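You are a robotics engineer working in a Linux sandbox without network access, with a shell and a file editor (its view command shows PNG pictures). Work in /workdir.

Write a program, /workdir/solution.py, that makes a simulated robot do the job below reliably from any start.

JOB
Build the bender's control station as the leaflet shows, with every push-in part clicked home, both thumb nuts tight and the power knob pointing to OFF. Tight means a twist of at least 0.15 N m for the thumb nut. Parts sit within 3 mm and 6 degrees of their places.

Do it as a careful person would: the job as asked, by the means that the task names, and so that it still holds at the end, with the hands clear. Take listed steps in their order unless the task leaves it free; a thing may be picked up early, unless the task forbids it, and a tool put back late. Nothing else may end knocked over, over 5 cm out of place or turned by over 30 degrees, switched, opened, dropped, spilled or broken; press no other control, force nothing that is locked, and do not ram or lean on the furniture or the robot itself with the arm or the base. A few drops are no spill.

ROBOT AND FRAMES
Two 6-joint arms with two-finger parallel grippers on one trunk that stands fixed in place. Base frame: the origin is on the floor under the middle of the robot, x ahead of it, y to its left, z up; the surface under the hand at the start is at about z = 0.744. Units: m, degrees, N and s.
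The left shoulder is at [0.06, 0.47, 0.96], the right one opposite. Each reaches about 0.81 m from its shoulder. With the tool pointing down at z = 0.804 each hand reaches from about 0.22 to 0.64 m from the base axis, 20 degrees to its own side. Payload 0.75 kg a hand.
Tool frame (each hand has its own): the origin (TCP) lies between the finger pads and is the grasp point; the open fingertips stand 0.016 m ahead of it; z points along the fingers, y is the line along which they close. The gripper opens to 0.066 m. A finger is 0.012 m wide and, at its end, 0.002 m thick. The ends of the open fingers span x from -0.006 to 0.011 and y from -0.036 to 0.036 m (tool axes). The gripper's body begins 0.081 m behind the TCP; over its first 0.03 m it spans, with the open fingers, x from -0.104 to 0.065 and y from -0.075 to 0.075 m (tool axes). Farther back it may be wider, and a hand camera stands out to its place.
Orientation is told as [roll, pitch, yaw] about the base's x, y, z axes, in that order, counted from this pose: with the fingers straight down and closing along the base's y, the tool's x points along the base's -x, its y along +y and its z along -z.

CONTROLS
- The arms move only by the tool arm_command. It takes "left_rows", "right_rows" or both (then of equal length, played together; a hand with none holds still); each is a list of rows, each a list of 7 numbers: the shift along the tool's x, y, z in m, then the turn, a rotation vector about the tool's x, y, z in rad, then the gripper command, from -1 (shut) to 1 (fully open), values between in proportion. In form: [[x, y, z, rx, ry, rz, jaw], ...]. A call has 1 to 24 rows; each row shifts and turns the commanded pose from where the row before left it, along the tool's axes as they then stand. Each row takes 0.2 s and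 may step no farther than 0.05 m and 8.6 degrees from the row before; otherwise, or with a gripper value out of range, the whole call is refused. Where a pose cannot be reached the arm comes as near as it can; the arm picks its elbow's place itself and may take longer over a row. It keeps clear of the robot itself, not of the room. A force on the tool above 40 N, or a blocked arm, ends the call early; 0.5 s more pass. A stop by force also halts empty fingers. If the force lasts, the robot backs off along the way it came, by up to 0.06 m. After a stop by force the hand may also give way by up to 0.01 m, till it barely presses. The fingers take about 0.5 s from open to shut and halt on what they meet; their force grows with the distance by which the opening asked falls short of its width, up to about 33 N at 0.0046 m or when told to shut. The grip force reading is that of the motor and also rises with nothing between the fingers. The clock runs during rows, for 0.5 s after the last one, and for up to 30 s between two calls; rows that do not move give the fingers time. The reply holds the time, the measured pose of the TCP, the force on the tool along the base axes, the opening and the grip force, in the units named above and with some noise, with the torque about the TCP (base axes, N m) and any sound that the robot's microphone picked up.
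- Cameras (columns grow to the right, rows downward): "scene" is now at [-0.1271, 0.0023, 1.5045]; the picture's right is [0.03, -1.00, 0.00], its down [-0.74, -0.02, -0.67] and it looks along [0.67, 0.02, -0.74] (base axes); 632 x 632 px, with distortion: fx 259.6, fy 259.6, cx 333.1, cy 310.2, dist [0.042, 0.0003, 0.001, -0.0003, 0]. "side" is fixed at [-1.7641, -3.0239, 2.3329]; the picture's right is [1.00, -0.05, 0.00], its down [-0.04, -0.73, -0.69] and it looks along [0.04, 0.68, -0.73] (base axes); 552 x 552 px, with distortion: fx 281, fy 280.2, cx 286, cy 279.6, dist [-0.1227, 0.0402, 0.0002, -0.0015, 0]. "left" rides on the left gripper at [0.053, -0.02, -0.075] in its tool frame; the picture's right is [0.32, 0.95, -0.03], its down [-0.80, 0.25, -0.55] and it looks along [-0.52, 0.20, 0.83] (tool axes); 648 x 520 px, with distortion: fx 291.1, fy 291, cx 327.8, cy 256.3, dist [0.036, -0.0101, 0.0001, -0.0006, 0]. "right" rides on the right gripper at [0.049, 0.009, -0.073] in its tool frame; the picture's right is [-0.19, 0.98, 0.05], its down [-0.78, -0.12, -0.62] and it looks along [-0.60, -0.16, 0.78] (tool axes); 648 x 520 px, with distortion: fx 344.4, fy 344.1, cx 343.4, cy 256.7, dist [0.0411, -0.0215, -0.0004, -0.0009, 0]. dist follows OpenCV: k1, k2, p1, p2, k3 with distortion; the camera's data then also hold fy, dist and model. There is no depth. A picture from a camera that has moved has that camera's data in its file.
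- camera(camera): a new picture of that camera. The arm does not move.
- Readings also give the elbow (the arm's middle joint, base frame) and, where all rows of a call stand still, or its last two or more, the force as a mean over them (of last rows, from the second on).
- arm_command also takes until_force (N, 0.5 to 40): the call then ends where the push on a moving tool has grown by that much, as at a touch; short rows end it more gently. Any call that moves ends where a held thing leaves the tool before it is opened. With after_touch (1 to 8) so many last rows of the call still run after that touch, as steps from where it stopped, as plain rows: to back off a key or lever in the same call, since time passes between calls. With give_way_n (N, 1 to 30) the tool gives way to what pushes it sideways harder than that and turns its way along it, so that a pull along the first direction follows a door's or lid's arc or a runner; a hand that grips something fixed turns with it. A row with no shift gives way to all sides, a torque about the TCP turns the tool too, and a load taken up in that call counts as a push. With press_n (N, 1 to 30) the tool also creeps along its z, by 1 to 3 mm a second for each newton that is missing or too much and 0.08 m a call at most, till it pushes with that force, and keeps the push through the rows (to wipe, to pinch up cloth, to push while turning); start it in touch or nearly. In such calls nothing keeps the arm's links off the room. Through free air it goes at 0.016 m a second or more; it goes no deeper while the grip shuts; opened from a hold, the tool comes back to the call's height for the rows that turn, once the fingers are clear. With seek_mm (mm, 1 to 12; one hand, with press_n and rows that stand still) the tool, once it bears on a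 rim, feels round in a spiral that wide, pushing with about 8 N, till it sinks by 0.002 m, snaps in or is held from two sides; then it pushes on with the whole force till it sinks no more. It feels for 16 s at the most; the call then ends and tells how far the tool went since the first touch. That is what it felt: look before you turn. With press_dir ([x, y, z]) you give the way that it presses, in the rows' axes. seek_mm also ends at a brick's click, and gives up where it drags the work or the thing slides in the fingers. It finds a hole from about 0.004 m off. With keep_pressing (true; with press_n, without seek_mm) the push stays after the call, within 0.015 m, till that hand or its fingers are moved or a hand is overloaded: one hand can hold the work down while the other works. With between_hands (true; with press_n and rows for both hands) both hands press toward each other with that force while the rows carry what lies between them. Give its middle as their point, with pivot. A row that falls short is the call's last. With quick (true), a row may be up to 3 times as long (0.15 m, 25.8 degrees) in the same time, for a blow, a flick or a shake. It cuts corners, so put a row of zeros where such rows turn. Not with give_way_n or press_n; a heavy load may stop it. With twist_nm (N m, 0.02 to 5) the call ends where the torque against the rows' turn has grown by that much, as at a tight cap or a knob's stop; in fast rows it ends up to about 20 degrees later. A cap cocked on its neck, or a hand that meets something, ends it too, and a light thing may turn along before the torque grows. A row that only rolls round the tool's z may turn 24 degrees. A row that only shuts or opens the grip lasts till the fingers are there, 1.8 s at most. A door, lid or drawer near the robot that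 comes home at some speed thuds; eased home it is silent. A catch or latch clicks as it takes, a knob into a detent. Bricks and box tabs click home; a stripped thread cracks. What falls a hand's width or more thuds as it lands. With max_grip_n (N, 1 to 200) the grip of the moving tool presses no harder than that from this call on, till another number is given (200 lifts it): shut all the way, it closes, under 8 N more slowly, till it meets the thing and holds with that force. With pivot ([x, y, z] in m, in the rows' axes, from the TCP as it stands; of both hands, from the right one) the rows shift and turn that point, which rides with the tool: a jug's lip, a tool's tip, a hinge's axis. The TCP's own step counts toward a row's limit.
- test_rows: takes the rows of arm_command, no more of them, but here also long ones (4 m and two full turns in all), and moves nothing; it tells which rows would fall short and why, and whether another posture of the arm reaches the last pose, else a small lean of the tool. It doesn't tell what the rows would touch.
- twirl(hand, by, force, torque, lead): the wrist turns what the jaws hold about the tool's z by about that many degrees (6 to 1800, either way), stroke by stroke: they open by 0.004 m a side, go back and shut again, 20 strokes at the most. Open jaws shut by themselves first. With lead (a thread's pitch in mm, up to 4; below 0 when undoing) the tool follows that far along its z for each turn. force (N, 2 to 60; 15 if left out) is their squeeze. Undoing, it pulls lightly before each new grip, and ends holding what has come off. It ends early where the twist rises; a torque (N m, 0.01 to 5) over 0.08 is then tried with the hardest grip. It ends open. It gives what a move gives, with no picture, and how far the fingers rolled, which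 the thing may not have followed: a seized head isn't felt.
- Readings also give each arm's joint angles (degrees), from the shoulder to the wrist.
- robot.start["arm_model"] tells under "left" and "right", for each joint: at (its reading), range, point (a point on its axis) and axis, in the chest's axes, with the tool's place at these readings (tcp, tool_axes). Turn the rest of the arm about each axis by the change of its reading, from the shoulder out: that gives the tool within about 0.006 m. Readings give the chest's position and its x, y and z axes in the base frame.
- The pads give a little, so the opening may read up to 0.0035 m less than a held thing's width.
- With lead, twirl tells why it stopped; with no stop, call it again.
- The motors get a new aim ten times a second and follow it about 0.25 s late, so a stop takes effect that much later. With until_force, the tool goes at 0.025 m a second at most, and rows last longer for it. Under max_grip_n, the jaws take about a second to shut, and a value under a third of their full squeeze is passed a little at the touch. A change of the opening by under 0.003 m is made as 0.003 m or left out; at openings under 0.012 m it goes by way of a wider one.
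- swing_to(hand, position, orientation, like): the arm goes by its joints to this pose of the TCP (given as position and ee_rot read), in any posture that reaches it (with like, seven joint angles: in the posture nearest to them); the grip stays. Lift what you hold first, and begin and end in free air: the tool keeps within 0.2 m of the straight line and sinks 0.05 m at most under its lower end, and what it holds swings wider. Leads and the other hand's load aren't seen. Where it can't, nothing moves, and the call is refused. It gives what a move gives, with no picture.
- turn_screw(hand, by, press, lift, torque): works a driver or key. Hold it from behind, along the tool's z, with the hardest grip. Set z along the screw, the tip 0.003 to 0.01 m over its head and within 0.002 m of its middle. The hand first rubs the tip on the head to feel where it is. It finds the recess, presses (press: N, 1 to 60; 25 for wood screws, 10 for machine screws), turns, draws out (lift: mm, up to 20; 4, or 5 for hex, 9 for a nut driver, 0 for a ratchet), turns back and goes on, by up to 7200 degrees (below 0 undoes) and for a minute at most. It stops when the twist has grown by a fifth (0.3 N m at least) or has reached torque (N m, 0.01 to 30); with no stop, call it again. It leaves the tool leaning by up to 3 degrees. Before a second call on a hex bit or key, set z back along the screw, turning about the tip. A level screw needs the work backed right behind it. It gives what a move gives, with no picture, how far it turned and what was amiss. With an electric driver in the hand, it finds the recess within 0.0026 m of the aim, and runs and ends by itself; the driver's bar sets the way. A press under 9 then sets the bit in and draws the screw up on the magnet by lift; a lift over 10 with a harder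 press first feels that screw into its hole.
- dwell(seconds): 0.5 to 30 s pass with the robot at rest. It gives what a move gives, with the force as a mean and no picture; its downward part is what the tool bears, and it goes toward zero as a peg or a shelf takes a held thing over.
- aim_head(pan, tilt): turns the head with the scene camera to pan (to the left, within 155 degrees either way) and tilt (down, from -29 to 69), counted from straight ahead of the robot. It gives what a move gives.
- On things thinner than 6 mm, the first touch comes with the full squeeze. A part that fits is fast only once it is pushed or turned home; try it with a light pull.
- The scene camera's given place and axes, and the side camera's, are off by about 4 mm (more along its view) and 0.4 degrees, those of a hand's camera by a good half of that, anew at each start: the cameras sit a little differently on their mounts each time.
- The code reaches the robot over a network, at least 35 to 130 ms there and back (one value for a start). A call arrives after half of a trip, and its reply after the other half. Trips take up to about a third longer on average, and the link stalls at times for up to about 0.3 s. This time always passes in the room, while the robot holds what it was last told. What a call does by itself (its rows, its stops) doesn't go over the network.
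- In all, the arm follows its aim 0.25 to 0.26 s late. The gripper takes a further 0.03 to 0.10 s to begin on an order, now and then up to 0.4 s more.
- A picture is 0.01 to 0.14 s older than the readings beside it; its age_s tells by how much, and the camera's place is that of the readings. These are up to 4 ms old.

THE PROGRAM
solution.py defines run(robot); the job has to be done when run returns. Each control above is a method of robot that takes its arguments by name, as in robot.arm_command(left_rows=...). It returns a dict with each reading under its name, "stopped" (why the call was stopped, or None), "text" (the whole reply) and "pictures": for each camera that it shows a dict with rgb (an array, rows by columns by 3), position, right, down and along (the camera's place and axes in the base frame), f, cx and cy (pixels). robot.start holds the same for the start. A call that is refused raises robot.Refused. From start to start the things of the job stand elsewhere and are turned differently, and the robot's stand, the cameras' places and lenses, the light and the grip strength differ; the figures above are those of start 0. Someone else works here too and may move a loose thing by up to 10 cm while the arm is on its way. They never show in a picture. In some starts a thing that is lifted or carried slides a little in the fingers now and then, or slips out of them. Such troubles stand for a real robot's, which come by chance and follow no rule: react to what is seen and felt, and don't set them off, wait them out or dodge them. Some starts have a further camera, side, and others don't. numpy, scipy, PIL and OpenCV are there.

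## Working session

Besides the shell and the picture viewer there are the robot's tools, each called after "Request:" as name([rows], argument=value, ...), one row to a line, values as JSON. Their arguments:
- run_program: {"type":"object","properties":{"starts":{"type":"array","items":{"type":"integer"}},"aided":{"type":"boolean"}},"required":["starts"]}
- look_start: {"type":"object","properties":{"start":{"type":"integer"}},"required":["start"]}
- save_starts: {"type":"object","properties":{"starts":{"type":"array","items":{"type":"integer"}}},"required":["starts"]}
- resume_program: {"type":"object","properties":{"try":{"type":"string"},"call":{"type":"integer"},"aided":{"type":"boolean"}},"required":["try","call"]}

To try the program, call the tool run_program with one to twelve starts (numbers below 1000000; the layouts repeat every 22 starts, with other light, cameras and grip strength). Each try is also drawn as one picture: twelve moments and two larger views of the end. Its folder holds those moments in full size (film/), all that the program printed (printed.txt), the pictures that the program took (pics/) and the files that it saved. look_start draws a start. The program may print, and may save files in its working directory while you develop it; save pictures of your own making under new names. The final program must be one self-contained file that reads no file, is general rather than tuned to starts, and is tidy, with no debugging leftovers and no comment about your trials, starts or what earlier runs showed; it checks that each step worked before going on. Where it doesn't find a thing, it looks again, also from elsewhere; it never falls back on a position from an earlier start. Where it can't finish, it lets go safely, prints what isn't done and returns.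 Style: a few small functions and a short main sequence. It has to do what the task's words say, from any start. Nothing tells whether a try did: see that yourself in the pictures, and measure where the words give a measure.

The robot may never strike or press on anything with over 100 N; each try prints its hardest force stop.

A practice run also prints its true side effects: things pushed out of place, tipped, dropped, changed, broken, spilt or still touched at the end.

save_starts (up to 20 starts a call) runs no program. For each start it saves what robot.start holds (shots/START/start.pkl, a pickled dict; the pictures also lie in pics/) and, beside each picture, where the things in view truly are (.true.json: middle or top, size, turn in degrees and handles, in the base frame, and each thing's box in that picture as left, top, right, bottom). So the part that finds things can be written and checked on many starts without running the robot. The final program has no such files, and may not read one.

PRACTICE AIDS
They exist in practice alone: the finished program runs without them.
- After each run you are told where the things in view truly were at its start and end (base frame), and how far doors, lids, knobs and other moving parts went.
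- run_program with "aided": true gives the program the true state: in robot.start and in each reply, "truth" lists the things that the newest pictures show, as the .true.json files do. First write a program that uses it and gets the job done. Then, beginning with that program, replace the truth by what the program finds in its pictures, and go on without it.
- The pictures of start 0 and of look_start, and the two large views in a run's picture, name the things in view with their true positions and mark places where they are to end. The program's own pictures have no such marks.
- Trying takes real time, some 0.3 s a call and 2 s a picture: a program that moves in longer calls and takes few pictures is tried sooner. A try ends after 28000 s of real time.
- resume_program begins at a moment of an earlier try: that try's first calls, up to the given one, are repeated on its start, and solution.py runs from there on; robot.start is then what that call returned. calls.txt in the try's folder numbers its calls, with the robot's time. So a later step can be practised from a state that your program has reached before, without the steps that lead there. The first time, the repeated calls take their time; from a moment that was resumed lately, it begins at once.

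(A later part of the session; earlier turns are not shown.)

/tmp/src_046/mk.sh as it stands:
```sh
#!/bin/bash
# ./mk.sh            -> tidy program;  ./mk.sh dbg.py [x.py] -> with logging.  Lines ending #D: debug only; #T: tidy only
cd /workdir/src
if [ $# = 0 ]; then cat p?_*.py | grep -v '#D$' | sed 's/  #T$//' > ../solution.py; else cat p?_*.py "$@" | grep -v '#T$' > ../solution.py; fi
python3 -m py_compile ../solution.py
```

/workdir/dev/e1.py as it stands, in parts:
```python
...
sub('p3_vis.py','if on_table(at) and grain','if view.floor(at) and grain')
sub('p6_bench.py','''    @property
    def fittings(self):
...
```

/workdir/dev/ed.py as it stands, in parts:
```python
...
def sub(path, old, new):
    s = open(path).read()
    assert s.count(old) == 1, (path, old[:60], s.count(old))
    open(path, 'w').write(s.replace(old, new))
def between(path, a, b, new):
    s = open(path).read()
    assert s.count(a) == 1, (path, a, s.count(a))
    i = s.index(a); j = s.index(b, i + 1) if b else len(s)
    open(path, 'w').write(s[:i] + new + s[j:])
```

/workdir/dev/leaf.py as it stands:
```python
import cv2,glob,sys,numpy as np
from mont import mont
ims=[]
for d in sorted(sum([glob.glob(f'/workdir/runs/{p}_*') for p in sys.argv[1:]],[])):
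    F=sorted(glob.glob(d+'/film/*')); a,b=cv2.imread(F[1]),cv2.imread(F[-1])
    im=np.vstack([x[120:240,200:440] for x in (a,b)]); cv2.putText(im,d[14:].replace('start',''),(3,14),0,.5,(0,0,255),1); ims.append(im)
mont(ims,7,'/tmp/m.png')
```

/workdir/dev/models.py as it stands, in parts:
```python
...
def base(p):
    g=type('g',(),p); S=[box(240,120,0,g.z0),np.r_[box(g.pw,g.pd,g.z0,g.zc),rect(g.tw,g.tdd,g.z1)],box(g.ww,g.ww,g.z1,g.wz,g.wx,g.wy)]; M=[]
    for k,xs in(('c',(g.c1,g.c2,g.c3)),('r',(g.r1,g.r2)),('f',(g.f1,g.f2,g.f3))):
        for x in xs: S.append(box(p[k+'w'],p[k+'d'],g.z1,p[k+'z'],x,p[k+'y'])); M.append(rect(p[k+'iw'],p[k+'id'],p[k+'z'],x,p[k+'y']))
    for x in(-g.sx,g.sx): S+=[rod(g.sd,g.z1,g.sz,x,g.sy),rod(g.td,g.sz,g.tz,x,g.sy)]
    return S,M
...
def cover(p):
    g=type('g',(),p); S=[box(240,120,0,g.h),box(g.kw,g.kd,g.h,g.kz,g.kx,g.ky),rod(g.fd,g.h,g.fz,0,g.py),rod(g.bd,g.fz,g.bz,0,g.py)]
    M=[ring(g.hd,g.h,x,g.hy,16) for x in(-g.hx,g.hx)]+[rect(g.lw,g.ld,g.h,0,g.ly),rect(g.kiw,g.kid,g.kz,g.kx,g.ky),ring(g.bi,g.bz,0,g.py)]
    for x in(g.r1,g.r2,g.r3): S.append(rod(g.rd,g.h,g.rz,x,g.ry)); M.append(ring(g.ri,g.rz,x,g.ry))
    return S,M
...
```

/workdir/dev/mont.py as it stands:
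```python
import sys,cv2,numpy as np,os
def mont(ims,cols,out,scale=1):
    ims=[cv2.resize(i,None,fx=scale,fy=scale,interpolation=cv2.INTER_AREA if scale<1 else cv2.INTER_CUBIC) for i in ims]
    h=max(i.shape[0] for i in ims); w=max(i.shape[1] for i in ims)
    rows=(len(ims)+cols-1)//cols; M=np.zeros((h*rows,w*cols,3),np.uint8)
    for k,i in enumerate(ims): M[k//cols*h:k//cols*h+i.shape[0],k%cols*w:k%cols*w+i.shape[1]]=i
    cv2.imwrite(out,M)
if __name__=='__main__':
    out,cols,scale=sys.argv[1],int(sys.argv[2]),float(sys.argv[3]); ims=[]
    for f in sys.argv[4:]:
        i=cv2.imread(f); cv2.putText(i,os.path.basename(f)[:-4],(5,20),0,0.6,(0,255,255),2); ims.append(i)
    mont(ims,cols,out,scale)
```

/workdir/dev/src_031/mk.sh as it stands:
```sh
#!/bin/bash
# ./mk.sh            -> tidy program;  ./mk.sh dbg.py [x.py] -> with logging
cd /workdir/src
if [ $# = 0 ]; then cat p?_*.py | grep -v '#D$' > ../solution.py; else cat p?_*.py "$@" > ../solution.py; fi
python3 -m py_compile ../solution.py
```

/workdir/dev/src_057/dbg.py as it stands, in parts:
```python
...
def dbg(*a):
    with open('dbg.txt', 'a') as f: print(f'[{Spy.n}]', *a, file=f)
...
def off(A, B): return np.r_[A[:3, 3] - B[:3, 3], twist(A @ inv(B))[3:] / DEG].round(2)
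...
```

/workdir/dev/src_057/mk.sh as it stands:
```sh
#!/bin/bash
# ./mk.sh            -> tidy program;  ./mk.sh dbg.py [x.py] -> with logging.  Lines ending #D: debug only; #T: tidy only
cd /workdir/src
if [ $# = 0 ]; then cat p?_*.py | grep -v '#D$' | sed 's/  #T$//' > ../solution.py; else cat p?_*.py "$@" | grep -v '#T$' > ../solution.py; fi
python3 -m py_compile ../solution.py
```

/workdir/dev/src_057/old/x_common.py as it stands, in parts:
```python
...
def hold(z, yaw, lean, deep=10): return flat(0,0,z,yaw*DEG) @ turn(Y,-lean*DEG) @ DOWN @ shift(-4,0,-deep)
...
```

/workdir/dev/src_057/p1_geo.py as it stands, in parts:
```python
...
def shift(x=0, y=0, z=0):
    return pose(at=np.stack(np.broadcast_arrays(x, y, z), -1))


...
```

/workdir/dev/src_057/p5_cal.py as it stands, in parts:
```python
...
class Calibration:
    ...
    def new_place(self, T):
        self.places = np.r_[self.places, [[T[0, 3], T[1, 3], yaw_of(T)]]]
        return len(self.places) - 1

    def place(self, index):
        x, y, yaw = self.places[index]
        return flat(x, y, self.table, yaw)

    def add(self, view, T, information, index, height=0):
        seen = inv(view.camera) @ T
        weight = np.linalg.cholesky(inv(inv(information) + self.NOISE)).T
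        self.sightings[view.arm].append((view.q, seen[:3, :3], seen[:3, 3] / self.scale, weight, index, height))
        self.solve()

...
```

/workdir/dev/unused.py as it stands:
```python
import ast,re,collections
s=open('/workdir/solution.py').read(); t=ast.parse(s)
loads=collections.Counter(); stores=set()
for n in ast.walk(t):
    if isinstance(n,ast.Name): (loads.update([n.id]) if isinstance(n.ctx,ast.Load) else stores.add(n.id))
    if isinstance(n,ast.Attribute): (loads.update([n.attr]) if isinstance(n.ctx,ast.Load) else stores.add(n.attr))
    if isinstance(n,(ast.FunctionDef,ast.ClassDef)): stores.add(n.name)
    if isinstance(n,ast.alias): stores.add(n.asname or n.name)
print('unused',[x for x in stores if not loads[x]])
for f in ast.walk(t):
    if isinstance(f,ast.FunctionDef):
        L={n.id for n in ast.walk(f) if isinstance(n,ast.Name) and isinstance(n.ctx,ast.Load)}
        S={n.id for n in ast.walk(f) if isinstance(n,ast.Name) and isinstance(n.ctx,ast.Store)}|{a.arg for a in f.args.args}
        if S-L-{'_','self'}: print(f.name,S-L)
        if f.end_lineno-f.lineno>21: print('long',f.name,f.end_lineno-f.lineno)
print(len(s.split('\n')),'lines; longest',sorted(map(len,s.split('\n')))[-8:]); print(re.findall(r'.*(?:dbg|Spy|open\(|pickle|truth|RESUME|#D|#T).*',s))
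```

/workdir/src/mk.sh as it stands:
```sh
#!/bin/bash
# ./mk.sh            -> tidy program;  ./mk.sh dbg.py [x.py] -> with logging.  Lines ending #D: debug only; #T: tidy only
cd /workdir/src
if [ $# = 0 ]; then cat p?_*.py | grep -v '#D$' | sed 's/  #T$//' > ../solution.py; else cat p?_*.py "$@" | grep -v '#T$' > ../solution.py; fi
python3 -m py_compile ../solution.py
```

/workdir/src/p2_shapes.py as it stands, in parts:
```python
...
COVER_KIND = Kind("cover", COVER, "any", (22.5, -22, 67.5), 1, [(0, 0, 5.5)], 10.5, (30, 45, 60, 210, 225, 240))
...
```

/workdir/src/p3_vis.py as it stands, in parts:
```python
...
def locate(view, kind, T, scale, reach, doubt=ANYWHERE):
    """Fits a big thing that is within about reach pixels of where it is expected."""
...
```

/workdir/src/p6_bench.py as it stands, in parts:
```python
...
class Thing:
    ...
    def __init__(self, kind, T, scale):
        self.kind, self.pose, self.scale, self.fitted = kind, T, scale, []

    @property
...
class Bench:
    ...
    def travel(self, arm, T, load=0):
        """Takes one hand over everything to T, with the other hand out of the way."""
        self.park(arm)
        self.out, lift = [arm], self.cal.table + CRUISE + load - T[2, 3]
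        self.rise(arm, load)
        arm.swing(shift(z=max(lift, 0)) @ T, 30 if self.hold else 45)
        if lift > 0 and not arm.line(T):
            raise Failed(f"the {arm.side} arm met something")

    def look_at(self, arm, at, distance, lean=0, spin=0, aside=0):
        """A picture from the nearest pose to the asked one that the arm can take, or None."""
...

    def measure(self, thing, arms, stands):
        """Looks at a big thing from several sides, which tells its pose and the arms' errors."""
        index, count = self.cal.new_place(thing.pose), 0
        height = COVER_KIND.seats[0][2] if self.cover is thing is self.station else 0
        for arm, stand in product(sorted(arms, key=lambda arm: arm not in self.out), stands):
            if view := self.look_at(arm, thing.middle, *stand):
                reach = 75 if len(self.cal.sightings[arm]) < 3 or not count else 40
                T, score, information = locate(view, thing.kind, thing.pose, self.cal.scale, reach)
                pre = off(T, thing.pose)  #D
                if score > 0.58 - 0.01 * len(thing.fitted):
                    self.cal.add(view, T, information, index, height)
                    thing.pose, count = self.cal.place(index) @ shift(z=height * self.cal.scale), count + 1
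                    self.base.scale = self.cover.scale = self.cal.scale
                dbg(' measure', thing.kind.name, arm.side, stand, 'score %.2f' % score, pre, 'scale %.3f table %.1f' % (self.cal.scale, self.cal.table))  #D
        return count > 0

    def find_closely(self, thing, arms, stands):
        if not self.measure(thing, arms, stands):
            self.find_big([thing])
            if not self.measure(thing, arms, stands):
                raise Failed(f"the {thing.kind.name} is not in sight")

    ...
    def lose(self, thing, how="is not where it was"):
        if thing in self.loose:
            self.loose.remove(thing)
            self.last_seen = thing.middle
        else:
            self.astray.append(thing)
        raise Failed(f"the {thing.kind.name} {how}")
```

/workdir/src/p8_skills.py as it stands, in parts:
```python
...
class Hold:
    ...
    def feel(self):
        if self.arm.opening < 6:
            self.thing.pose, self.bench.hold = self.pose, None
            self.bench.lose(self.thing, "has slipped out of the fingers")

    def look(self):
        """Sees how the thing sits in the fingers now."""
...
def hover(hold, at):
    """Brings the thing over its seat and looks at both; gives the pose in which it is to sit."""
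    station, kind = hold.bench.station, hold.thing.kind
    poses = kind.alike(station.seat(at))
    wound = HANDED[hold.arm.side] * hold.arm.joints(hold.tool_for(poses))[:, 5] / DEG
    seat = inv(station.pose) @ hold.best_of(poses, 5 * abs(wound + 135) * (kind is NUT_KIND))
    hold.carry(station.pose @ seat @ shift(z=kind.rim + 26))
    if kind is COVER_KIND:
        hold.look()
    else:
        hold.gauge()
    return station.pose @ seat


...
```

View /tmp/m.png

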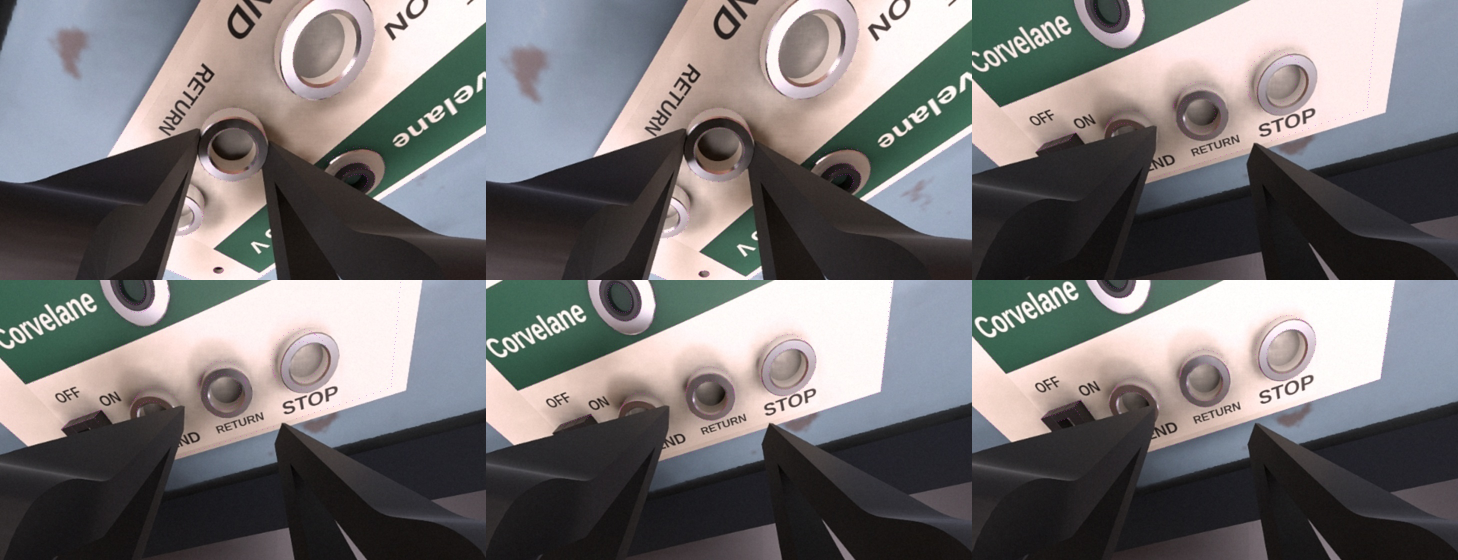

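```bash
cd /workdir/dev; cat > e.py <<'E'
from ed import *
sub('p6_bench.py','''        self.kind, self.pose, self.scale, self.fitted = kind, T, scale, []
''','''        self.kind, self.pose, self.scale, self.fitted, self.dropped = kind, T, scale, [], False
''')
between('p6_bench.py','    def measure(','    def find_closely(','''    def measure(self, thing, arms, stands):
        """Looks at a big thing from several sides, which tells its pose and, if it surely stands level, the arms' errors."""
        index, count = self.cal.new_place(thing.pose), 0
        height = COVER_KIND.seats[0][2] if self.cover is thing is self.station else 0
        for arm, stand in product(sorted(arms, key=lambda arm: arm not in self.out), stands):
            if view := self.look_at(arm, thing.middle, *stand):
                reach = 75 if len(self.cal.sightings[arm]) < 3 or not count else 40
                T, score, information = locate(view, thing.kind, thing.pose, self.cal.scale, reach)
                pre = off(T, thing.pose)  #D
                if score > 0.58 - 0.01 * len(thing.fitted):
                    if thing is self.station or not thing.dropped:
                        self.cal.add(view, T, information, index, height)
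                        T = self.cal.place(index) @ shift(z=height * self.cal.scale)
                    thing.pose, count = T, count + 1
                    self.base.scale = self.cover.scale = self.cal.scale
                dbg(' measure', thing.kind.name, arm.side, stand, 'score %.2f' % score, pre, 'scale %.3f table %.1f' % (self.cal.scale, self.cal.table))  #D
        return count > 0

''')
sub('p8_skills.py','''            self.thing.pose, self.bench.hold = self.pose, None
            self.bench.lose(''','''            self.thing.pose, self.thing.dropped, self.bench.hold = self.pose, True, None
            self.bench.lose(''')
sub('p8_skills.py','''    if kind is COVER_KIND:
        hold.look()
    else:
''','''    if kind is COVER_KIND:
        for _ in range(3):  # each look takes up only part of a tilt
            hold.look()
    else:
''')
sub('p4_arm.py','arm met something','arm was stopped on its way')
sub('p6_bench.py','arm met something','arm was stopped on its way')
E
python3 e.py; cd ../src; echo "RESUME = '058_start165/c829'
_restore = restore
def restore(*a):
    b = _restore(*a); b.cover.dropped = True; return b" > x3.py; ./mk.sh dbg.py x3.py; sed -n 829,830p ../runs/058_start165/calls.txt
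```

```text
829 1424.5 s arm_command
830 1425.5 s arm_command
```

Request:
resume_program(try="058_start165", call=829)

```text
start 165: the program ran to its end; ended at 2984 s after 901 calls; force stops 0; side effects: none; picture: runs/059_start165/film.png
truly, at the start (base frame, m): control station base middle [0.512, 0.067, 0.784], turned -71.0 degrees; control station cover middle [0.556, 0.345, 0.783], turned -103.0 degrees; plug-in relay middle [0.53, -0.239, 0.77], turned -162.0 degrees; plug-in relay middle [0.39, -0.078, 0.77], turned -5.0 degrees; fuse carrier middle [0.629, -0.178, 0.764], turned 157.0 degrees; fuse carrier middle [0.439, 0.358, 0.764], turned 167.0 degrees; fuse carrier middle [0.557, -0.115, 0.764], turned 53.0 degrees; green contact block middle [0.514, -0.149, 0.767], turned 107.0 degrees; green contact block middle [0.57, -0.174, 0.767], turned 101.0 degrees; red contact block middle [0.39, -0.177, 0.767], turned -77.0 degrees; green button cap middle [0.547, -0.359, 0.76], turned -112.0 degrees; black button cap middle [0.352, 0.421, 0.76], turned -75.0 degrees; stop button cap middle [0.614, -0.336, 0.764], turned -105.0 degrees; power knob middle [0.489, -0.263, 0.764], turned -138.0 degrees; pilot bulb middle [0.506, -0.11, 0.759], turned -56.0 degrees; lamp lens middle [0.384, 0.271, 0.761], turned -42.0 degrees
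truly, at the end (base frame, m): control station base middle [0.309, -0.001, 0.784], turned -89.0 degrees; control station cover middle [0.309, -0.002, 0.788], turned -88.0 degrees; green button cap middle [0.288, 0.019, 0.821], turned 40.0 degrees; black button cap middle [0.289, -0.023, 0.821], turned -75.0 degrees; stop button cap middle [0.29, -0.065, 0.826], turned 138.0 degrees; power knob middle [0.288, 0.061, 0.825], turned -88.0 degrees; lamp lens middle [0.341, -0.001, 0.825], turned 1.0 degrees; thumb nut middle [0.337, 0.092, 0.818], turned -4.0 degrees; thumb nut middle [0.341, -0.094, 0.818], turned 62.0 degrees
Trying again, as the power knob is not where it was.
The control station is built.
```

```bash
cd /workdir/runs; grep -v "measure\|grip" 059_start165/dbg.txt | head -11 | cut -c1-130; rm -rf */pics; cd ../src; ./mk.sh; python3 ../dev/unused.py; cp ../solution.py ../dev/solution_060.py; md5sum ../solution.py
```

```text
[829] ===== fit cover (0, 0, 5.5) cpu 1
[853] LIFT cover [309.  -2. 794.] left lean 2 [65. 45. 63. -0. 71.  4.]
[858]  check cover 0.83 [ 0.27  0.02 -0.31 -0.05  0.1   0.01]
[865]  lifted cover [ 0.8 -1.  -5. ]
[866]  held cover 0.68 0.77  [-0.51 -0.39  0.02] [-1.08 -0.18  0.59  0.2  -0.6   0.22] 26.4
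[871]  held cover 0.72 0.78  [-0.11 -0.07  0.04] [-0.58  0.19  0.54  0.08 -0.43  0.2 ] 26.4
[872]  held cover 0.73 0.78  [-0.07 -0.01  0.02] [-0.48  0.27  0.52 -0.01 -0.32  0.17] 26.4
[873]  held cover 0.74 0.78  [-0.05  0.01  0.01] [-0.4   0.26  0.44 -0.04 -0.27  0.14] 26.4
[877]   land 0 [0.35 0.  ] 3.9 -> [ 0.64 -0.77] sunk 4.5 -6.5 0.5 [-3.3  5.3  0.9]
[879]  held cover 0.75 0.77  [ 0.21  0.14 -0.  ] [ 0.1   0.29  0.29 -0.11  0.17  0.05] 26.4
[879]   cover [ 0.55 -0.1   0.37 -0.14 -0.1   0.05] [-1.   0.5  3.2]
unused ['_', '__init__']
long plan 26
long recognise 22
1641 lines; longest [141, 141, 142, 142, 142, 143, 147, 150]
[]
b8dd8af7d598528b7fb0538ba13e96bd  ../solution.py
```

Request:
run_program(starts=[169,170,171,172,173,174,175,176,177,179,180,181])

```text
start 169: the program ran to its end; ended at 2339 s after 1327 calls; force stops 0; side effects: none; picture: runs/060_start169/film.png
truly, at the start (base frame, m): control station base middle [0.479, -0.065, 0.773], turned -96.0 degrees; control station cover middle [0.629, 0.202, 0.772], turned -77.0 degrees; plug-in relay middle [0.566, -0.224, 0.758], turned -57.0 degrees; plug-in relay middle [0.497, -0.309, 0.758], turned -18.0 degrees; fuse carrier middle [0.485, -0.221, 0.753], turned -136.0 degrees; fuse carrier middle [0.42, -0.203, 0.753], turned -93.0 degrees; fuse carrier middle [0.274, -0.252, 0.753], turned 107.0 degrees; green contact block middle [0.559, -0.343, 0.756], turned -76.0 degrees; green contact block middle [0.462, -0.263, 0.756], turned 77.0 degrees; red contact block middle [0.35, -0.26, 0.756], turned -89.0 degrees; green button cap middle [0.447, -0.375, 0.748], turned -142.0 degrees; black button cap middle [0.5, 0.269, 0.748], turned -108.0 degrees; stop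 button cap middle [0.643, -0.323, 0.753], turned -119.0 degrees; power knob middle [0.617, -0.377, 0.752], turned -124.0 degrees; pilot bulb middle [0.361, 0.216, 0.747], turned -105.0 degrees; lamp lens middle [0.338, -0.336, 0.749], turned -107.0 degrees
truly, at the end (base frame, m): control station base middle [0.316, -0.001, 0.773], turned -89.0 degrees; control station cover middle [0.316, -0.001, 0.778], turned -89.0 degrees; green button cap middle [0.294, 0.02, 0.813], turned 159.0 degrees; black button cap middle [0.295, -0.024, 0.813], turned 87.0 degrees; stop button cap middle [0.296, -0.068, 0.818], turned -44.0 degrees; power knob middle [0.294, 0.065, 0.817], turned -89.0 degrees; lamp lens middle [0.35, -0.001, 0.817], turned -11.0 degrees; thumb nut middle [0.35, -0.099, 0.81], turned 178.0 degrees; thumb nut middle [0.345, 0.098, 0.81], turned 98.0 degrees
The control station is built.

start 170: the program ran to its end; ended at 2289 s after 1328 calls; force stops 0; side effects: none; picture: runs/060_start170/film.png
truly, at the start (base frame, m): control station base middle [0.481, 0.053, 0.773], turned -65.0 degrees; control station cover middle [0.684, 0.351, 0.772], turned -98.0 degrees; plug-in relay middle [0.64, -0.137, 0.759], turned -43.0 degrees; plug-in relay middle [0.507, -0.229, 0.759], turned 0.0 degrees; fuse carrier middle [0.481, -0.109, 0.754], turned 98.0 degrees; fuse carrier middle [0.6, -0.21, 0.754], turned -144.0 degrees; fuse carrier middle [0.559, -0.284, 0.754], turned -115.0 degrees; green contact block middle [0.557, -0.129, 0.756], turned -112.0 degrees; green contact block middle [0.32, -0.263, 0.756], turned -66.0 degrees; red contact block middle [0.329, -0.142, 0.756], turned 39.0 degrees; green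 button cap middle [0.507, -0.329, 0.749], turned -86.0 degrees; black button cap middle [0.516, 0.319, 0.749], turned -70.0 degrees; stop button cap middle [0.618, -0.334, 0.754], turned -78.0 degrees; power knob middle [0.624, -0.257, 0.753], turned -105.0 degrees; pilot bulb middle [0.44, 0.326, 0.748], turned -69.0 degrees; lamp lens middle [0.483, 0.264, 0.75], turned -40.0 degrees
truly, at the end (base frame, m): control station base middle [0.315, 0.033, 0.773], turned -90.0 degrees; control station cover middle [0.315, 0.032, 0.778], turned -90.0 degrees; green button cap middle [0.294, 0.054, 0.811], turned 94.0 degrees; black button cap middle [0.294, 0.011, 0.811], turned -140.0 degrees; stop button cap middle [0.294, -0.031, 0.816], turned -121.0 degrees; power knob middle [0.296, 0.096, 0.815], turned -90.0 degrees; lamp lens middle [0.347, 0.032, 0.815], turned 3.0 degrees; thumb nut middle [0.344, -0.062, 0.808], turned 0.0 degrees; thumb nut middle [0.345, 0.127, 0.808], turned -50.0 degrees
The control station is built.

start 171: the program ran to its end; ended at 2400 s after 1338 calls; force stops 0; side effects: none; picture: runs/060_start171/film.png
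truly, at the start (base frame, m): control station base middle [0.48, 0.094, 0.779], turned -85.0 degrees; control station cover middle [0.59, 0.438, 0.777], turned -72.0 degrees; plug-in relay middle [0.524, -0.23, 0.763], turned -5.0 degrees; plug-in relay middle [0.628, -0.16, 0.763], turned -89.0 degrees; fuse carrier middle [0.348, -0.312, 0.758], turned -30.0 degrees; fuse carrier middle [0.445, 0.486, 0.758], turned 105.0 degrees; fuse carrier middle [0.509, -0.093, 0.758], turned 131.0 degrees; green contact block middle [0.357, -0.004, 0.761], turned -100.0 degrees; green contact block middle [0.384, -0.129, 0.761], turned -93.0 degrees; red contact block middle [0.6, -0.205, 0.761], turned -46.0 degrees; green button cap middle [0.45, 0.323, 0.753], turned -60.0 degrees; black button cap middle [0.586, -0.068, 0.753], turned -60.0 degrees; stop button cap middle [0.515, -0.303, 0.758], turned -87.0 degrees; power knob middle [0.639, -0.264, 0.757], turned -108.0 degrees; pilot bulb middle [0.545, -0.18, 0.752], turned -132.0 degrees; lamp lens middle [0.476, -0.224, 0.753], turned -72.0 degrees
truly, at the end (base frame, m): control station base middle [0.309, 0.007, 0.779], turned -88.0 degrees; control station cover middle [0.31, 0.006, 0.783], turned -88.0 degrees; green button cap middle [0.286, 0.029, 0.82], turned -56.0 degrees; black button cap middle [0.288, -0.017, 0.82], turned 93.0 degrees; stop button cap middle [0.289, -0.063, 0.825], turned 96.0 degrees; power knob middle [0.287, 0.075, 0.824], turned -88.0 degrees; lamp lens middle [0.344, 0.007, 0.824], turned -28.0 degrees; thumb nut middle [0.339, 0.11, 0.817], turned -20.0 degrees; thumb nut middle [0.345, -0.094, 0.817], turned 79.0 degrees
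The control station is built.

start 172: the program ran to its end; ended at 2359 s after 1391 calls; force stops 0; side effects: none; picture: runs/060_start172/film.png
truly, at the start (base frame, m): control station base middle [0.439, 0.15, 0.772], turned -85.0 degrees; control station cover middle [0.615, 0.465, 0.771], turned -85.0 degrees; plug-in relay middle [0.489, -0.049, 0.757], turned -147.0 degrees; plug-in relay middle [0.587, -0.136, 0.757], turned -111.0 degrees; fuse carrier middle [0.445, -0.105, 0.751], turned 96.0 degrees; fuse carrier middle [0.515, -0.106, 0.751], turned -111.0 degrees; fuse carrier middle [0.396, -0.091, 0.751], turned 70.0 degrees; green contact block middle [0.7, -0.245, 0.754], turned -29.0 degrees; green contact block middle [0.592, 0.101, 0.754], turned 62.0 degrees; red contact block middle [0.603, -0.075, 0.754], turned -23.0 degrees; green button cap middle [0.405, 0.432, 0.746], turned -91.0 degrees; black button cap middle [0.7, -0.167, 0.746], turned -55.0 degrees; stop button cap middle [0.518, -0.162, 0.751], turned -92.0 degrees; power knob middle [0.433, -0.206, 0.75], turned -88.0 degrees; pilot bulb middle [0.371, 0.361, 0.745], turned -64.0 degrees; lamp lens middle [0.334, -0.153, 0.747], turned -79.0 degrees
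truly, at the end (base frame, m): control station base middle [0.31, 0.029, 0.772], turned -89.0 degrees; control station cover middle [0.31, 0.029, 0.777], turned -89.0 degrees; green button cap middle [0.287, 0.051, 0.814], turned 76.0 degrees; black button cap middle [0.288, 0.005, 0.814], turned 81.0 degrees; stop button cap middle [0.288, -0.041, 0.819], turned 30.0 degrees; power knob middle [0.288, 0.098, 0.818], turned -88.0 degrees; lamp lens middle [0.345, 0.029, 0.818], turned -19.0 degrees; thumb nut middle [0.344, -0.074, 0.811], turned -84.0 degrees; thumb nut middle [0.341, 0.132, 0.811], turned 153.0 degrees
The control station is built.

start 173: the program ran to its end; ended at 2450 s after 1394 calls; force stops 0; side effects: none; picture: runs/060_start173/film.png
truly, at the start (base frame, m): control station base middle [0.455, 0.08, 0.783], turned -94.0 degrees; control station cover middle [0.581, 0.386, 0.782], turned -100.0 degrees; plug-in relay middle [0.456, -0.155, 0.768], turned -10.0 degrees; plug-in relay middle [0.653, -0.098, 0.768], turned -114.0 degrees; fuse carrier middle [0.416, -0.192, 0.763], turned 105.0 degrees; fuse carrier middle [0.433, -0.224, 0.763], turned 120.0 degrees; fuse carrier middle [0.505, -0.236, 0.763], turned -91.0 degrees; green contact block middle [0.596, -0.097, 0.766], turned -166.0 degrees; green contact block middle [0.612, -0.14, 0.766], turned -75.0 degrees; red contact block middle [0.617, 0.015, 0.766], turned -99.0 degrees; green button cap middle [0.379, -0.255, 0.758], turned -61.0 degrees; black button cap middle [0.454, 0.229, 0.758], turned -62.0 degrees; stop button cap middle [0.662, -0.201, 0.763], turned -58.0 degrees; power knob middle [0.381, 0.367, 0.762], turned -128.0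 degrees; pilot bulb middle [0.465, -0.342, 0.758], turned -96.0 degrees; lamp lens middle [0.539, -0.163, 0.759], turned -77.0 degrees
truly, at the end (base frame, m): control station base middle [0.292, 0.005, 0.783], turned -99.0 degrees; control station cover middle [0.292, 0.004, 0.788], turned -99.0 degrees; green button cap middle [0.274, 0.029, 0.823], turned -10.0 degrees; black button cap middle [0.267, -0.014, 0.823], turned -42.0 degrees; stop button cap middle [0.26, -0.057, 0.828], turned 53.0 degrees; power knob middle [0.283, 0.073, 0.827], turned -99.0 degrees; lamp lens middle [0.325, -0.001, 0.827], turned -163.0 degrees; thumb nut middle [0.307, -0.097, 0.82], turned 24.0 degrees; thumb nut middle [0.339, 0.096, 0.82], turned -79.0 degrees
Trying again, as the fingers have missed the thumb nut.
Trying again, as the cover has moved.
The control station is built.

start 174: the program ran to its end; ended at 2353 s after 1336 calls; force stops 0; side effects: none; picture: runs/060_start174/film.png
truly, at the start (base frame, m): control station base middle [0.476, -0.05, 0.776], turned -64.0 degrees; control station cover middle [0.618, 0.311, 0.774], turned -87.0 degrees; plug-in relay middle [0.374, -0.348, 0.759], turned 0.0 degrees; plug-in relay middle [0.564, -0.362, 0.759], turned 15.0 degrees; fuse carrier middle [0.493, 0.304, 0.753], turned -110.0 degrees; fuse carrier middle [0.719, -0.388, 0.753], turned -168.0 degrees; fuse carrier middle [0.507, -0.276, 0.753], turned -89.0 degrees; green contact block middle [0.45, -0.235, 0.757], turned -85.0 degrees; green contact block middle [0.636, -0.365, 0.757], turned 144.0 degrees; red contact block middle [0.443, -0.328, 0.757], turned -78.0 degrees; green button cap middle [0.453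, -0.42, 0.748], turned -83.0 degrees; black button cap middle [0.602, -0.28, 0.748], turned -61.0 degrees; stop button cap middle [0.722, -0.282, 0.753], turned -82.0 degrees; power knob middle [0.636, -0.141, 0.752], turned -93.0 degrees; pilot bulb middle [0.584, -0.239, 0.747], turned -80.0 degrees; lamp lens middle [0.345, 0.351, 0.749], turned -91.0 degrees
truly, at the end (base frame, m): control station base middle [0.303, -0.042, 0.776], turned -92.0 degrees; control station cover middle [0.303, -0.042, 0.78], turned -92.0 degrees; green button cap middle [0.28, -0.017, 0.819], turned -69.0 degrees; black button cap middle [0.279, -0.065, 0.819], turned -137.0 degrees; stop button cap middle [0.277, -0.113, 0.824], turned 81.0 degrees; power knob middle [0.283, 0.031, 0.823], turned -91.0 degrees; lamp lens middle [0.339, -0.043, 0.823], turned -4.0 degrees; thumb nut middle [0.34, 0.064, 0.815], turned 158.0 degrees; thumb nut middle [0.334, -0.149, 0.815], turned 177.0 degrees
Trying again, as the relay is not where it was.
The control station is built.

start 175: the program ran to its end; ended at 2394 s after 1428 calls; force stops 0; side effects: none; picture: runs/060_start175/film.png
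truly, at the start (base frame, m): control station base middle [0.501, 0.07, 0.767], turned -75.0 degrees; control station cover middle [0.546, 0.424, 0.766], turned -87.0 degrees; plug-in relay middle [0.542, -0.13, 0.752], turned -154.0 degrees; plug-in relay middle [0.535, -0.362, 0.752], turned 29.0 degrees; fuse carrier middle [0.38, -0.278, 0.747], turned -57.0 degrees; fuse carrier middle [0.38, -0.027, 0.747], turned -89.0 degrees; fuse carrier middle [0.548, -0.171, 0.747], turned -86.0 degrees; green contact block middle [0.405, 0.47, 0.749], turned 84.0 degrees; green contact block middle [0.603, -0.159, 0.749], turned 128.0 degrees; red contact block middle [0.417, -0.111, 0.749], turned -52.0 degrees; green button cap middle [0.402, -0.182, 0.742], turned -72.0 degrees; black button cap middle [0.577, -0.272, 0.742], turned -78.0 degrees; stop button cap middle [0.579, -0.085, 0.747], turned -35.0 degrees; power knob middle [0.637, -0.233, 0.746], turned -111.0 degrees; pilot bulb middle [0.249, 0.353, 0.741], turned -103.0 degrees; lamp lens middle [0.546, -0.21, 0.743], turned -90.0 degrees
truly, at the end (base frame, m): control station base middle [0.303, 0.032, 0.767], turned -86.0 degrees; control station cover middle [0.304, 0.031, 0.771], turned -86.0 degrees; green button cap middle [0.281, 0.052, 0.806], turned -99.0 degrees; black button cap middle [0.284, 0.008, 0.806], turned 44.0 degrees; stop button cap middle [0.286, -0.036, 0.811], turned 89.0 degrees; power knob middle [0.28, 0.095, 0.81], turned -86.0 degrees; lamp lens middle [0.337, 0.033, 0.81], turned -55.0 degrees; thumb nut middle [0.328, 0.131, 0.803], turned 79.0 degrees; thumb nut middle [0.341, -0.064, 0.803], turned 179.0 degrees
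Trying again, as the cover is not where it was.
The control station is built.

start 176: the program ran to its end; ended at 2446 s after 1438 calls; force stops 0; side effects: none; picture: runs/060_start176/film.png
truly, at the start (base frame, m): control station base middle [0.535, 0.02, 0.782], turned -100.0 degrees; control station cover middle [0.572, 0.31, 0.781], turned -77.0 degrees; plug-in relay middle [0.423, -0.074, 0.766], turned 150.0 degrees; plug-in relay middle [0.51, -0.259, 0.766], turned 177.0 degrees; fuse carrier middle [0.555, -0.175, 0.761], turned -172.0 degrees; fuse carrier middle [0.51, -0.219, 0.761], turned -66.0 degrees; fuse carrier middle [0.557, -0.279, 0.761], turned -58.0 degrees; green contact block middle [0.575, -0.219, 0.764], turned 93.0 degrees; green contact block middle [0.626, -0.146, 0.764], turned -6.0 degrees; red contact block middle [0.343, -0.209, 0.764], turned -94.0 degrees; green button cap middle [0.388, -0.387, 0.756], turned -99.0 degrees; black button cap middle [0.373, 0.239, 0.756], turned -118.0 degrees; stop button cap middle [0.515, -0.318, 0.761], turned -78.0 degrees; power knob middle [0.352, 0.365, 0.76], turned -80.0 degrees; pilot bulb middle [0.292, 0.3, 0.755], turned -44.0 degrees; lamp lens middle [0.583, -0.344, 0.757], turned -76.0 degrees
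truly, at the end (base frame, m): control station base middle [0.316, -0.035, 0.782], turned -84.0 degrees; control station cover middle [0.315, -0.035, 0.787], turned -84.0 degrees; green button cap middle [0.29, -0.015, 0.823], turned 90.0 degrees; black button cap middle [0.296, -0.061, 0.823], turned -97.0 degrees; stop button cap middle [0.301, -0.107, 0.828], turned 29.0 degrees; power knob middle [0.287, 0.031, 0.827], turned -84.0 degrees; lamp lens middle [0.35, -0.032, 0.827], turned 84.0 degrees; thumb nut middle [0.337, 0.07, 0.82], turned 38.0 degrees; thumb nut middle [0.36, -0.133, 0.82], turned 167.0 degrees
Trying again, as the thumb nut has slipped out of the fingers.
The control station is built.

start 177: the program ran to its end; ended at 2531 s after 1471 calls; force stops 0; side effects: none; picture: runs/060_start177/film.png
truly, at the start (base frame, m): control station base middle [0.448, 0.147, 0.78], turned -79.0 degrees; control station cover middle [0.508, 0.463, 0.778], turned -87.0 degrees; plug-in relay middle [0.552, -0.142, 0.763], turned -60.0 degrees; plug-in relay middle [0.623, -0.101, 0.763], turned -89.0 degrees; fuse carrier middle [0.533, -0.054, 0.757], turned -53.0 degrees; fuse carrier middle [0.415, -0.032, 0.757], turned 108.0 degrees; fuse carrier middle [0.703, -0.219, 0.757], turned 5.0 degrees; green contact block middle [0.572, -0.086, 0.761], turned 105.0 degrees; green contact block middle [0.638, -0.184, 0.761], turned 35.0 degrees; red contact block middle [0.372, -0.07, 0.761], turned -106.0 degrees; green button cap middle [0.47, -0.202, 0.752], turned -64.0 degrees; black button cap middle [0.518, -0.111, 0.752], turned -89.0 degrees; stop button cap middle [0.435, -0.095, 0.757], turned -64.0 degrees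; power knob middle [0.57, 0.009, 0.756], turned -100.0 degrees; pilot bulb middle [0.374, 0.375, 0.752], turned -71.0 degrees; lamp lens middle [0.249, 0.48, 0.753], turned -86.0 degrees
truly, at the end (base frame, m): control station base middle [0.317, 0.029, 0.78], turned -82.0 degrees; control station cover middle [0.317, 0.029, 0.785], turned -82.0 degrees; green button cap middle [0.291, 0.05, 0.823], turned 37.0 degrees; black button cap middle [0.297, 0.002, 0.823], turned 94.0 degrees; stop button cap middle [0.304, -0.047, 0.829], turned 6.0 degrees; power knob middle [0.286, 0.098, 0.828], turned -83.0 degrees; lamp lens middle [0.354, 0.034, 0.828], turned -55.0 degrees; thumb nut middle [0.337, 0.141, 0.82], turned -105.0 degrees; thumb nut middle [0.366, -0.073, 0.82], turned 83.0 degrees
Trying again, as the thumb nut is not where it was.
Trying again, as the power knob is not where it was.
Trying again, as the black button cap is not where it was.
The control station is built.

start 179: the program ran to its end; ended at 2465 s after 1399 calls; force stops 0; side effects: none; picture: runs/060_start179/film.png
truly, at the start (base frame, m): control station base middle [0.526, 0.007, 0.78], turned -73.0 degrees; control station cover middle [0.602, 0.304, 0.779], turned -112.0 degrees; plug-in relay middle [0.56, -0.178, 0.764], turned -109.0 degrees; plug-in relay middle [0.513, -0.287, 0.764], turned 24.0 degrees; fuse carrier middle [0.608, -0.273, 0.758], turned 175.0 degrees; fuse carrier middle [0.6, -0.224, 0.758], turned -107.0 degrees; fuse carrier middle [0.66, -0.251, 0.758], turned 179.0 degrees; green contact block middle [0.338, -0.122, 0.762], turned -113.0 degrees; green contact block middle [0.379, -0.208, 0.762], turned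 -102.0 degrees; red contact block middle [0.396, -0.316, 0.762], turned -81.0 degrees; green button cap middle [0.403, 0.331, 0.753], turned -88.0 degrees; black button cap middle [0.464, 0.248, 0.753], turned -90.0 degrees; stop button cap middle [0.596, -0.37, 0.758], turned -118.0 degrees; power knob middle [0.635, -0.181, 0.757], turned -80.0 degrees; pilot bulb middle [0.515, -0.359, 0.753], turned -80.0 degrees; lamp lens middle [0.393, -0.14, 0.754], turned -99.0 degrees
truly, at the end (base frame, m): control station base middle [0.304, -0.003, 0.78], turned -83.0 degrees; control station cover middle [0.305, -0.003, 0.785], turned -82.0 degrees; green button cap middle [0.279, 0.018, 0.823], turned -171.0 degrees; black button cap middle [0.285, -0.029, 0.823], turned 83.0 degrees; stop button cap middle [0.291, -0.076, 0.828], turned -168.0 degrees; power knob middle [0.274, 0.065, 0.827], turned -82.0 degrees; lamp lens middle [0.34, 0.002, 0.827], turned 61.0 degrees; thumb nut middle [0.352, -0.103, 0.819], turned -135.0 degrees; thumb nut middle [0.324, 0.106, 0.819], turned 158.0 degrees
The control station is built.

start 180: the program ran to its end; ended at 2646 s after 1510 calls; force stops 0; side effects: none; picture: runs/060_start180/film.png
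truly, at the start (base frame, m): control station base middle [0.472, 0.18, 0.785], turned -69.0 degrees; control station cover middle [0.583, 0.371, 0.784], turned -83.0 degrees; plug-in relay middle [0.673, 0.155, 0.769], turned -97.0 degrees; plug-in relay middle [0.636, 0.01, 0.769], turned -80.0 degrees; fuse carrier middle [0.539, -0.038, 0.763], turned -98.0 degrees; fuse carrier middle [0.382, 0.313, 0.763], turned 66.0 degrees; fuse carrier middle [0.45, 0.516, 0.763], turned 146.0 degrees; green contact block middle [0.389, -0.105, 0.766], turned -57.0 degrees; green contact block middle [0.477, -0.099, 0.766], turned -72.0 degrees; red contact block middle [0.391, -0.012, 0.766], turned -95.0 degrees; green button cap middle [0.493, -0.138, 0.758], turned -30.0 degrees; black button cap middle [0.715, -0.189, 0.758], turned -85.0 degrees; stop button cap middle [0.459, -0.215, 0.763], turned -98.0 degrees; power knob middle [0.593, -0.115, 0.762], turned -56.0 degrees; pilot bulb middle [0.667, -0.067, 0.758], turned -64.0 degrees; lamp lens middle [0.624, -0.066, 0.759], turned -89.0 degrees
truly, at the end (base frame, m): control station base middle [0.318, 0.009, 0.785], turned -84.0 degrees; control station cover middle [0.319, 0.009, 0.79], turned -84.0 degrees; green button cap middle [0.293, 0.029, 0.827], turned -97.0 degrees; black button cap middle [0.299, -0.017, 0.827], turned 55.0 degrees; stop button cap middle [0.304, -0.063, 0.832], turned -16.0 degrees; power knob middle [0.29, 0.076, 0.831], turned -83.0 degrees; lamp lens middle [0.354, 0.013, 0.831], turned -143.0 degrees; thumb nut middle [0.34, 0.116, 0.823], turned 121.0 degrees; thumb nut middle [0.363, -0.09, 0.823], turned -150.0 degrees
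Trying again, as the power knob is not where it was.
The control station is built.

start 181: the program ran to its end; ended at 2541 s after 1504 calls; force stops 0; side effects: none; picture: runs/060_start181/film.png
truly, at the start (base frame, m): control station base middle [0.574, -0.019, 0.769], turned -105.0 degrees; control station cover middle [0.629, 0.256, 0.768], turned -104.0 degrees; plug-in relay middle [0.595, -0.187, 0.754], turned -102.0 degrees; plug-in relay middle [0.395, -0.238, 0.754], turned 6.0 degrees; fuse carrier middle [0.443, -0.258, 0.749], turned -52.0 degrees; fuse carrier middle [0.356, -0.073, 0.749], turned 71.0 degrees; fuse carrier middle [0.419, 0.326, 0.749], turned -115.0 degrees; green contact block middle [0.529, -0.242, 0.752], turned 70.0 degrees; green contact block middle [0.697, -0.296, 0.752], turned -113.0 degrees; red contact block middle [0.584, -0.29, 0.752], turned -170.0 degrees; green button cap middle [0.389, -0.369, 0.744], turned -110.0 degrees; black button cap middle [0.54, -0.332, 0.744], turned -124.0 degrees; stop button cap middle [0.64, -0.352, 0.749], turned -138.0 degrees; power knob middle [0.484, -0.305, 0.748], turned -89.0 degrees; pilot bulb middle [0.411, 0.379, 0.744], turned -124.0 degrees; lamp lens middle [0.521, -0.173, 0.745], turned -115.0 degrees
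truly, at the end (base frame, m): control station base middle [0.31, 0.0, 0.769], turned -87.0 degrees; control station cover middle [0.31, -0.001, 0.774], turned -87.0 degrees; green button cap middle [0.287, 0.02, 0.808], turned -177.0 degrees; black button cap middle [0.29, -0.024, 0.808], turned 14.0 degrees; stop button cap middle [0.292, -0.067, 0.813], turned 89.0 degrees; power knob middle [0.286, 0.064, 0.812], turned -87.0 degrees; lamp lens middle [0.343, 0.001, 0.812], turned 71.0 degrees; thumb nut middle [0.346, -0.095, 0.805], turned 0.0 degrees; thumb nut middle [0.335, 0.098, 0.805], turned -19.0 degrees
The control station is built.
```

```bash
cd /workdir/runs; ls 060_start173 060_start173/film | tr '\n' ' '; echo; cat 060_start173/printed.txt | head; cd ../dev; cat > lasthand.py <<'E'
import glob,sys,cv2,numpy as np,re
ims=[]
for r in sorted(glob.glob(f'/workdir/runs/{sys.argv[1]}_*')):
    F=sorted(glob.glob(r+'/pics/*.png'),key=lambda f:int(re.findall(r'(\d+)_[a-z]+\.png',f)[0]))
    im=cv2.resize(cv2.imread(F[-1])[:400],None,fx=.6,fy=.6,interpolation=cv2.INTER_AREA); cv2.putText(im,r[-3:]+' '+F[-1].split('/')[-1][:-4],(4,16),0,.5,(0,255,255),1); ims.append(im)
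cv2.imwrite('/tmp/n.png',np.vstack([np.hstack(ims[i:i+4]) for i in range(0,len(ims),4)]))
E
python3 lasthand.py 060; python3 leaf.py 060
```

```text
060_start173: calls.txt film film.png pics printed.txt solution.py  060_start173/film: 00_0s.png 01_49s.png 02_125s.png 03_205s.png 04_335s.png 05_520s.png 06_824s.png 07_1016s.png 08_1256s.png 09_1544s.png 10_2108s.png 11_2450s.png 
Trying again, as the fingers have missed the thumb nut.
Trying again, as the cover has moved.
The control station is built.
```

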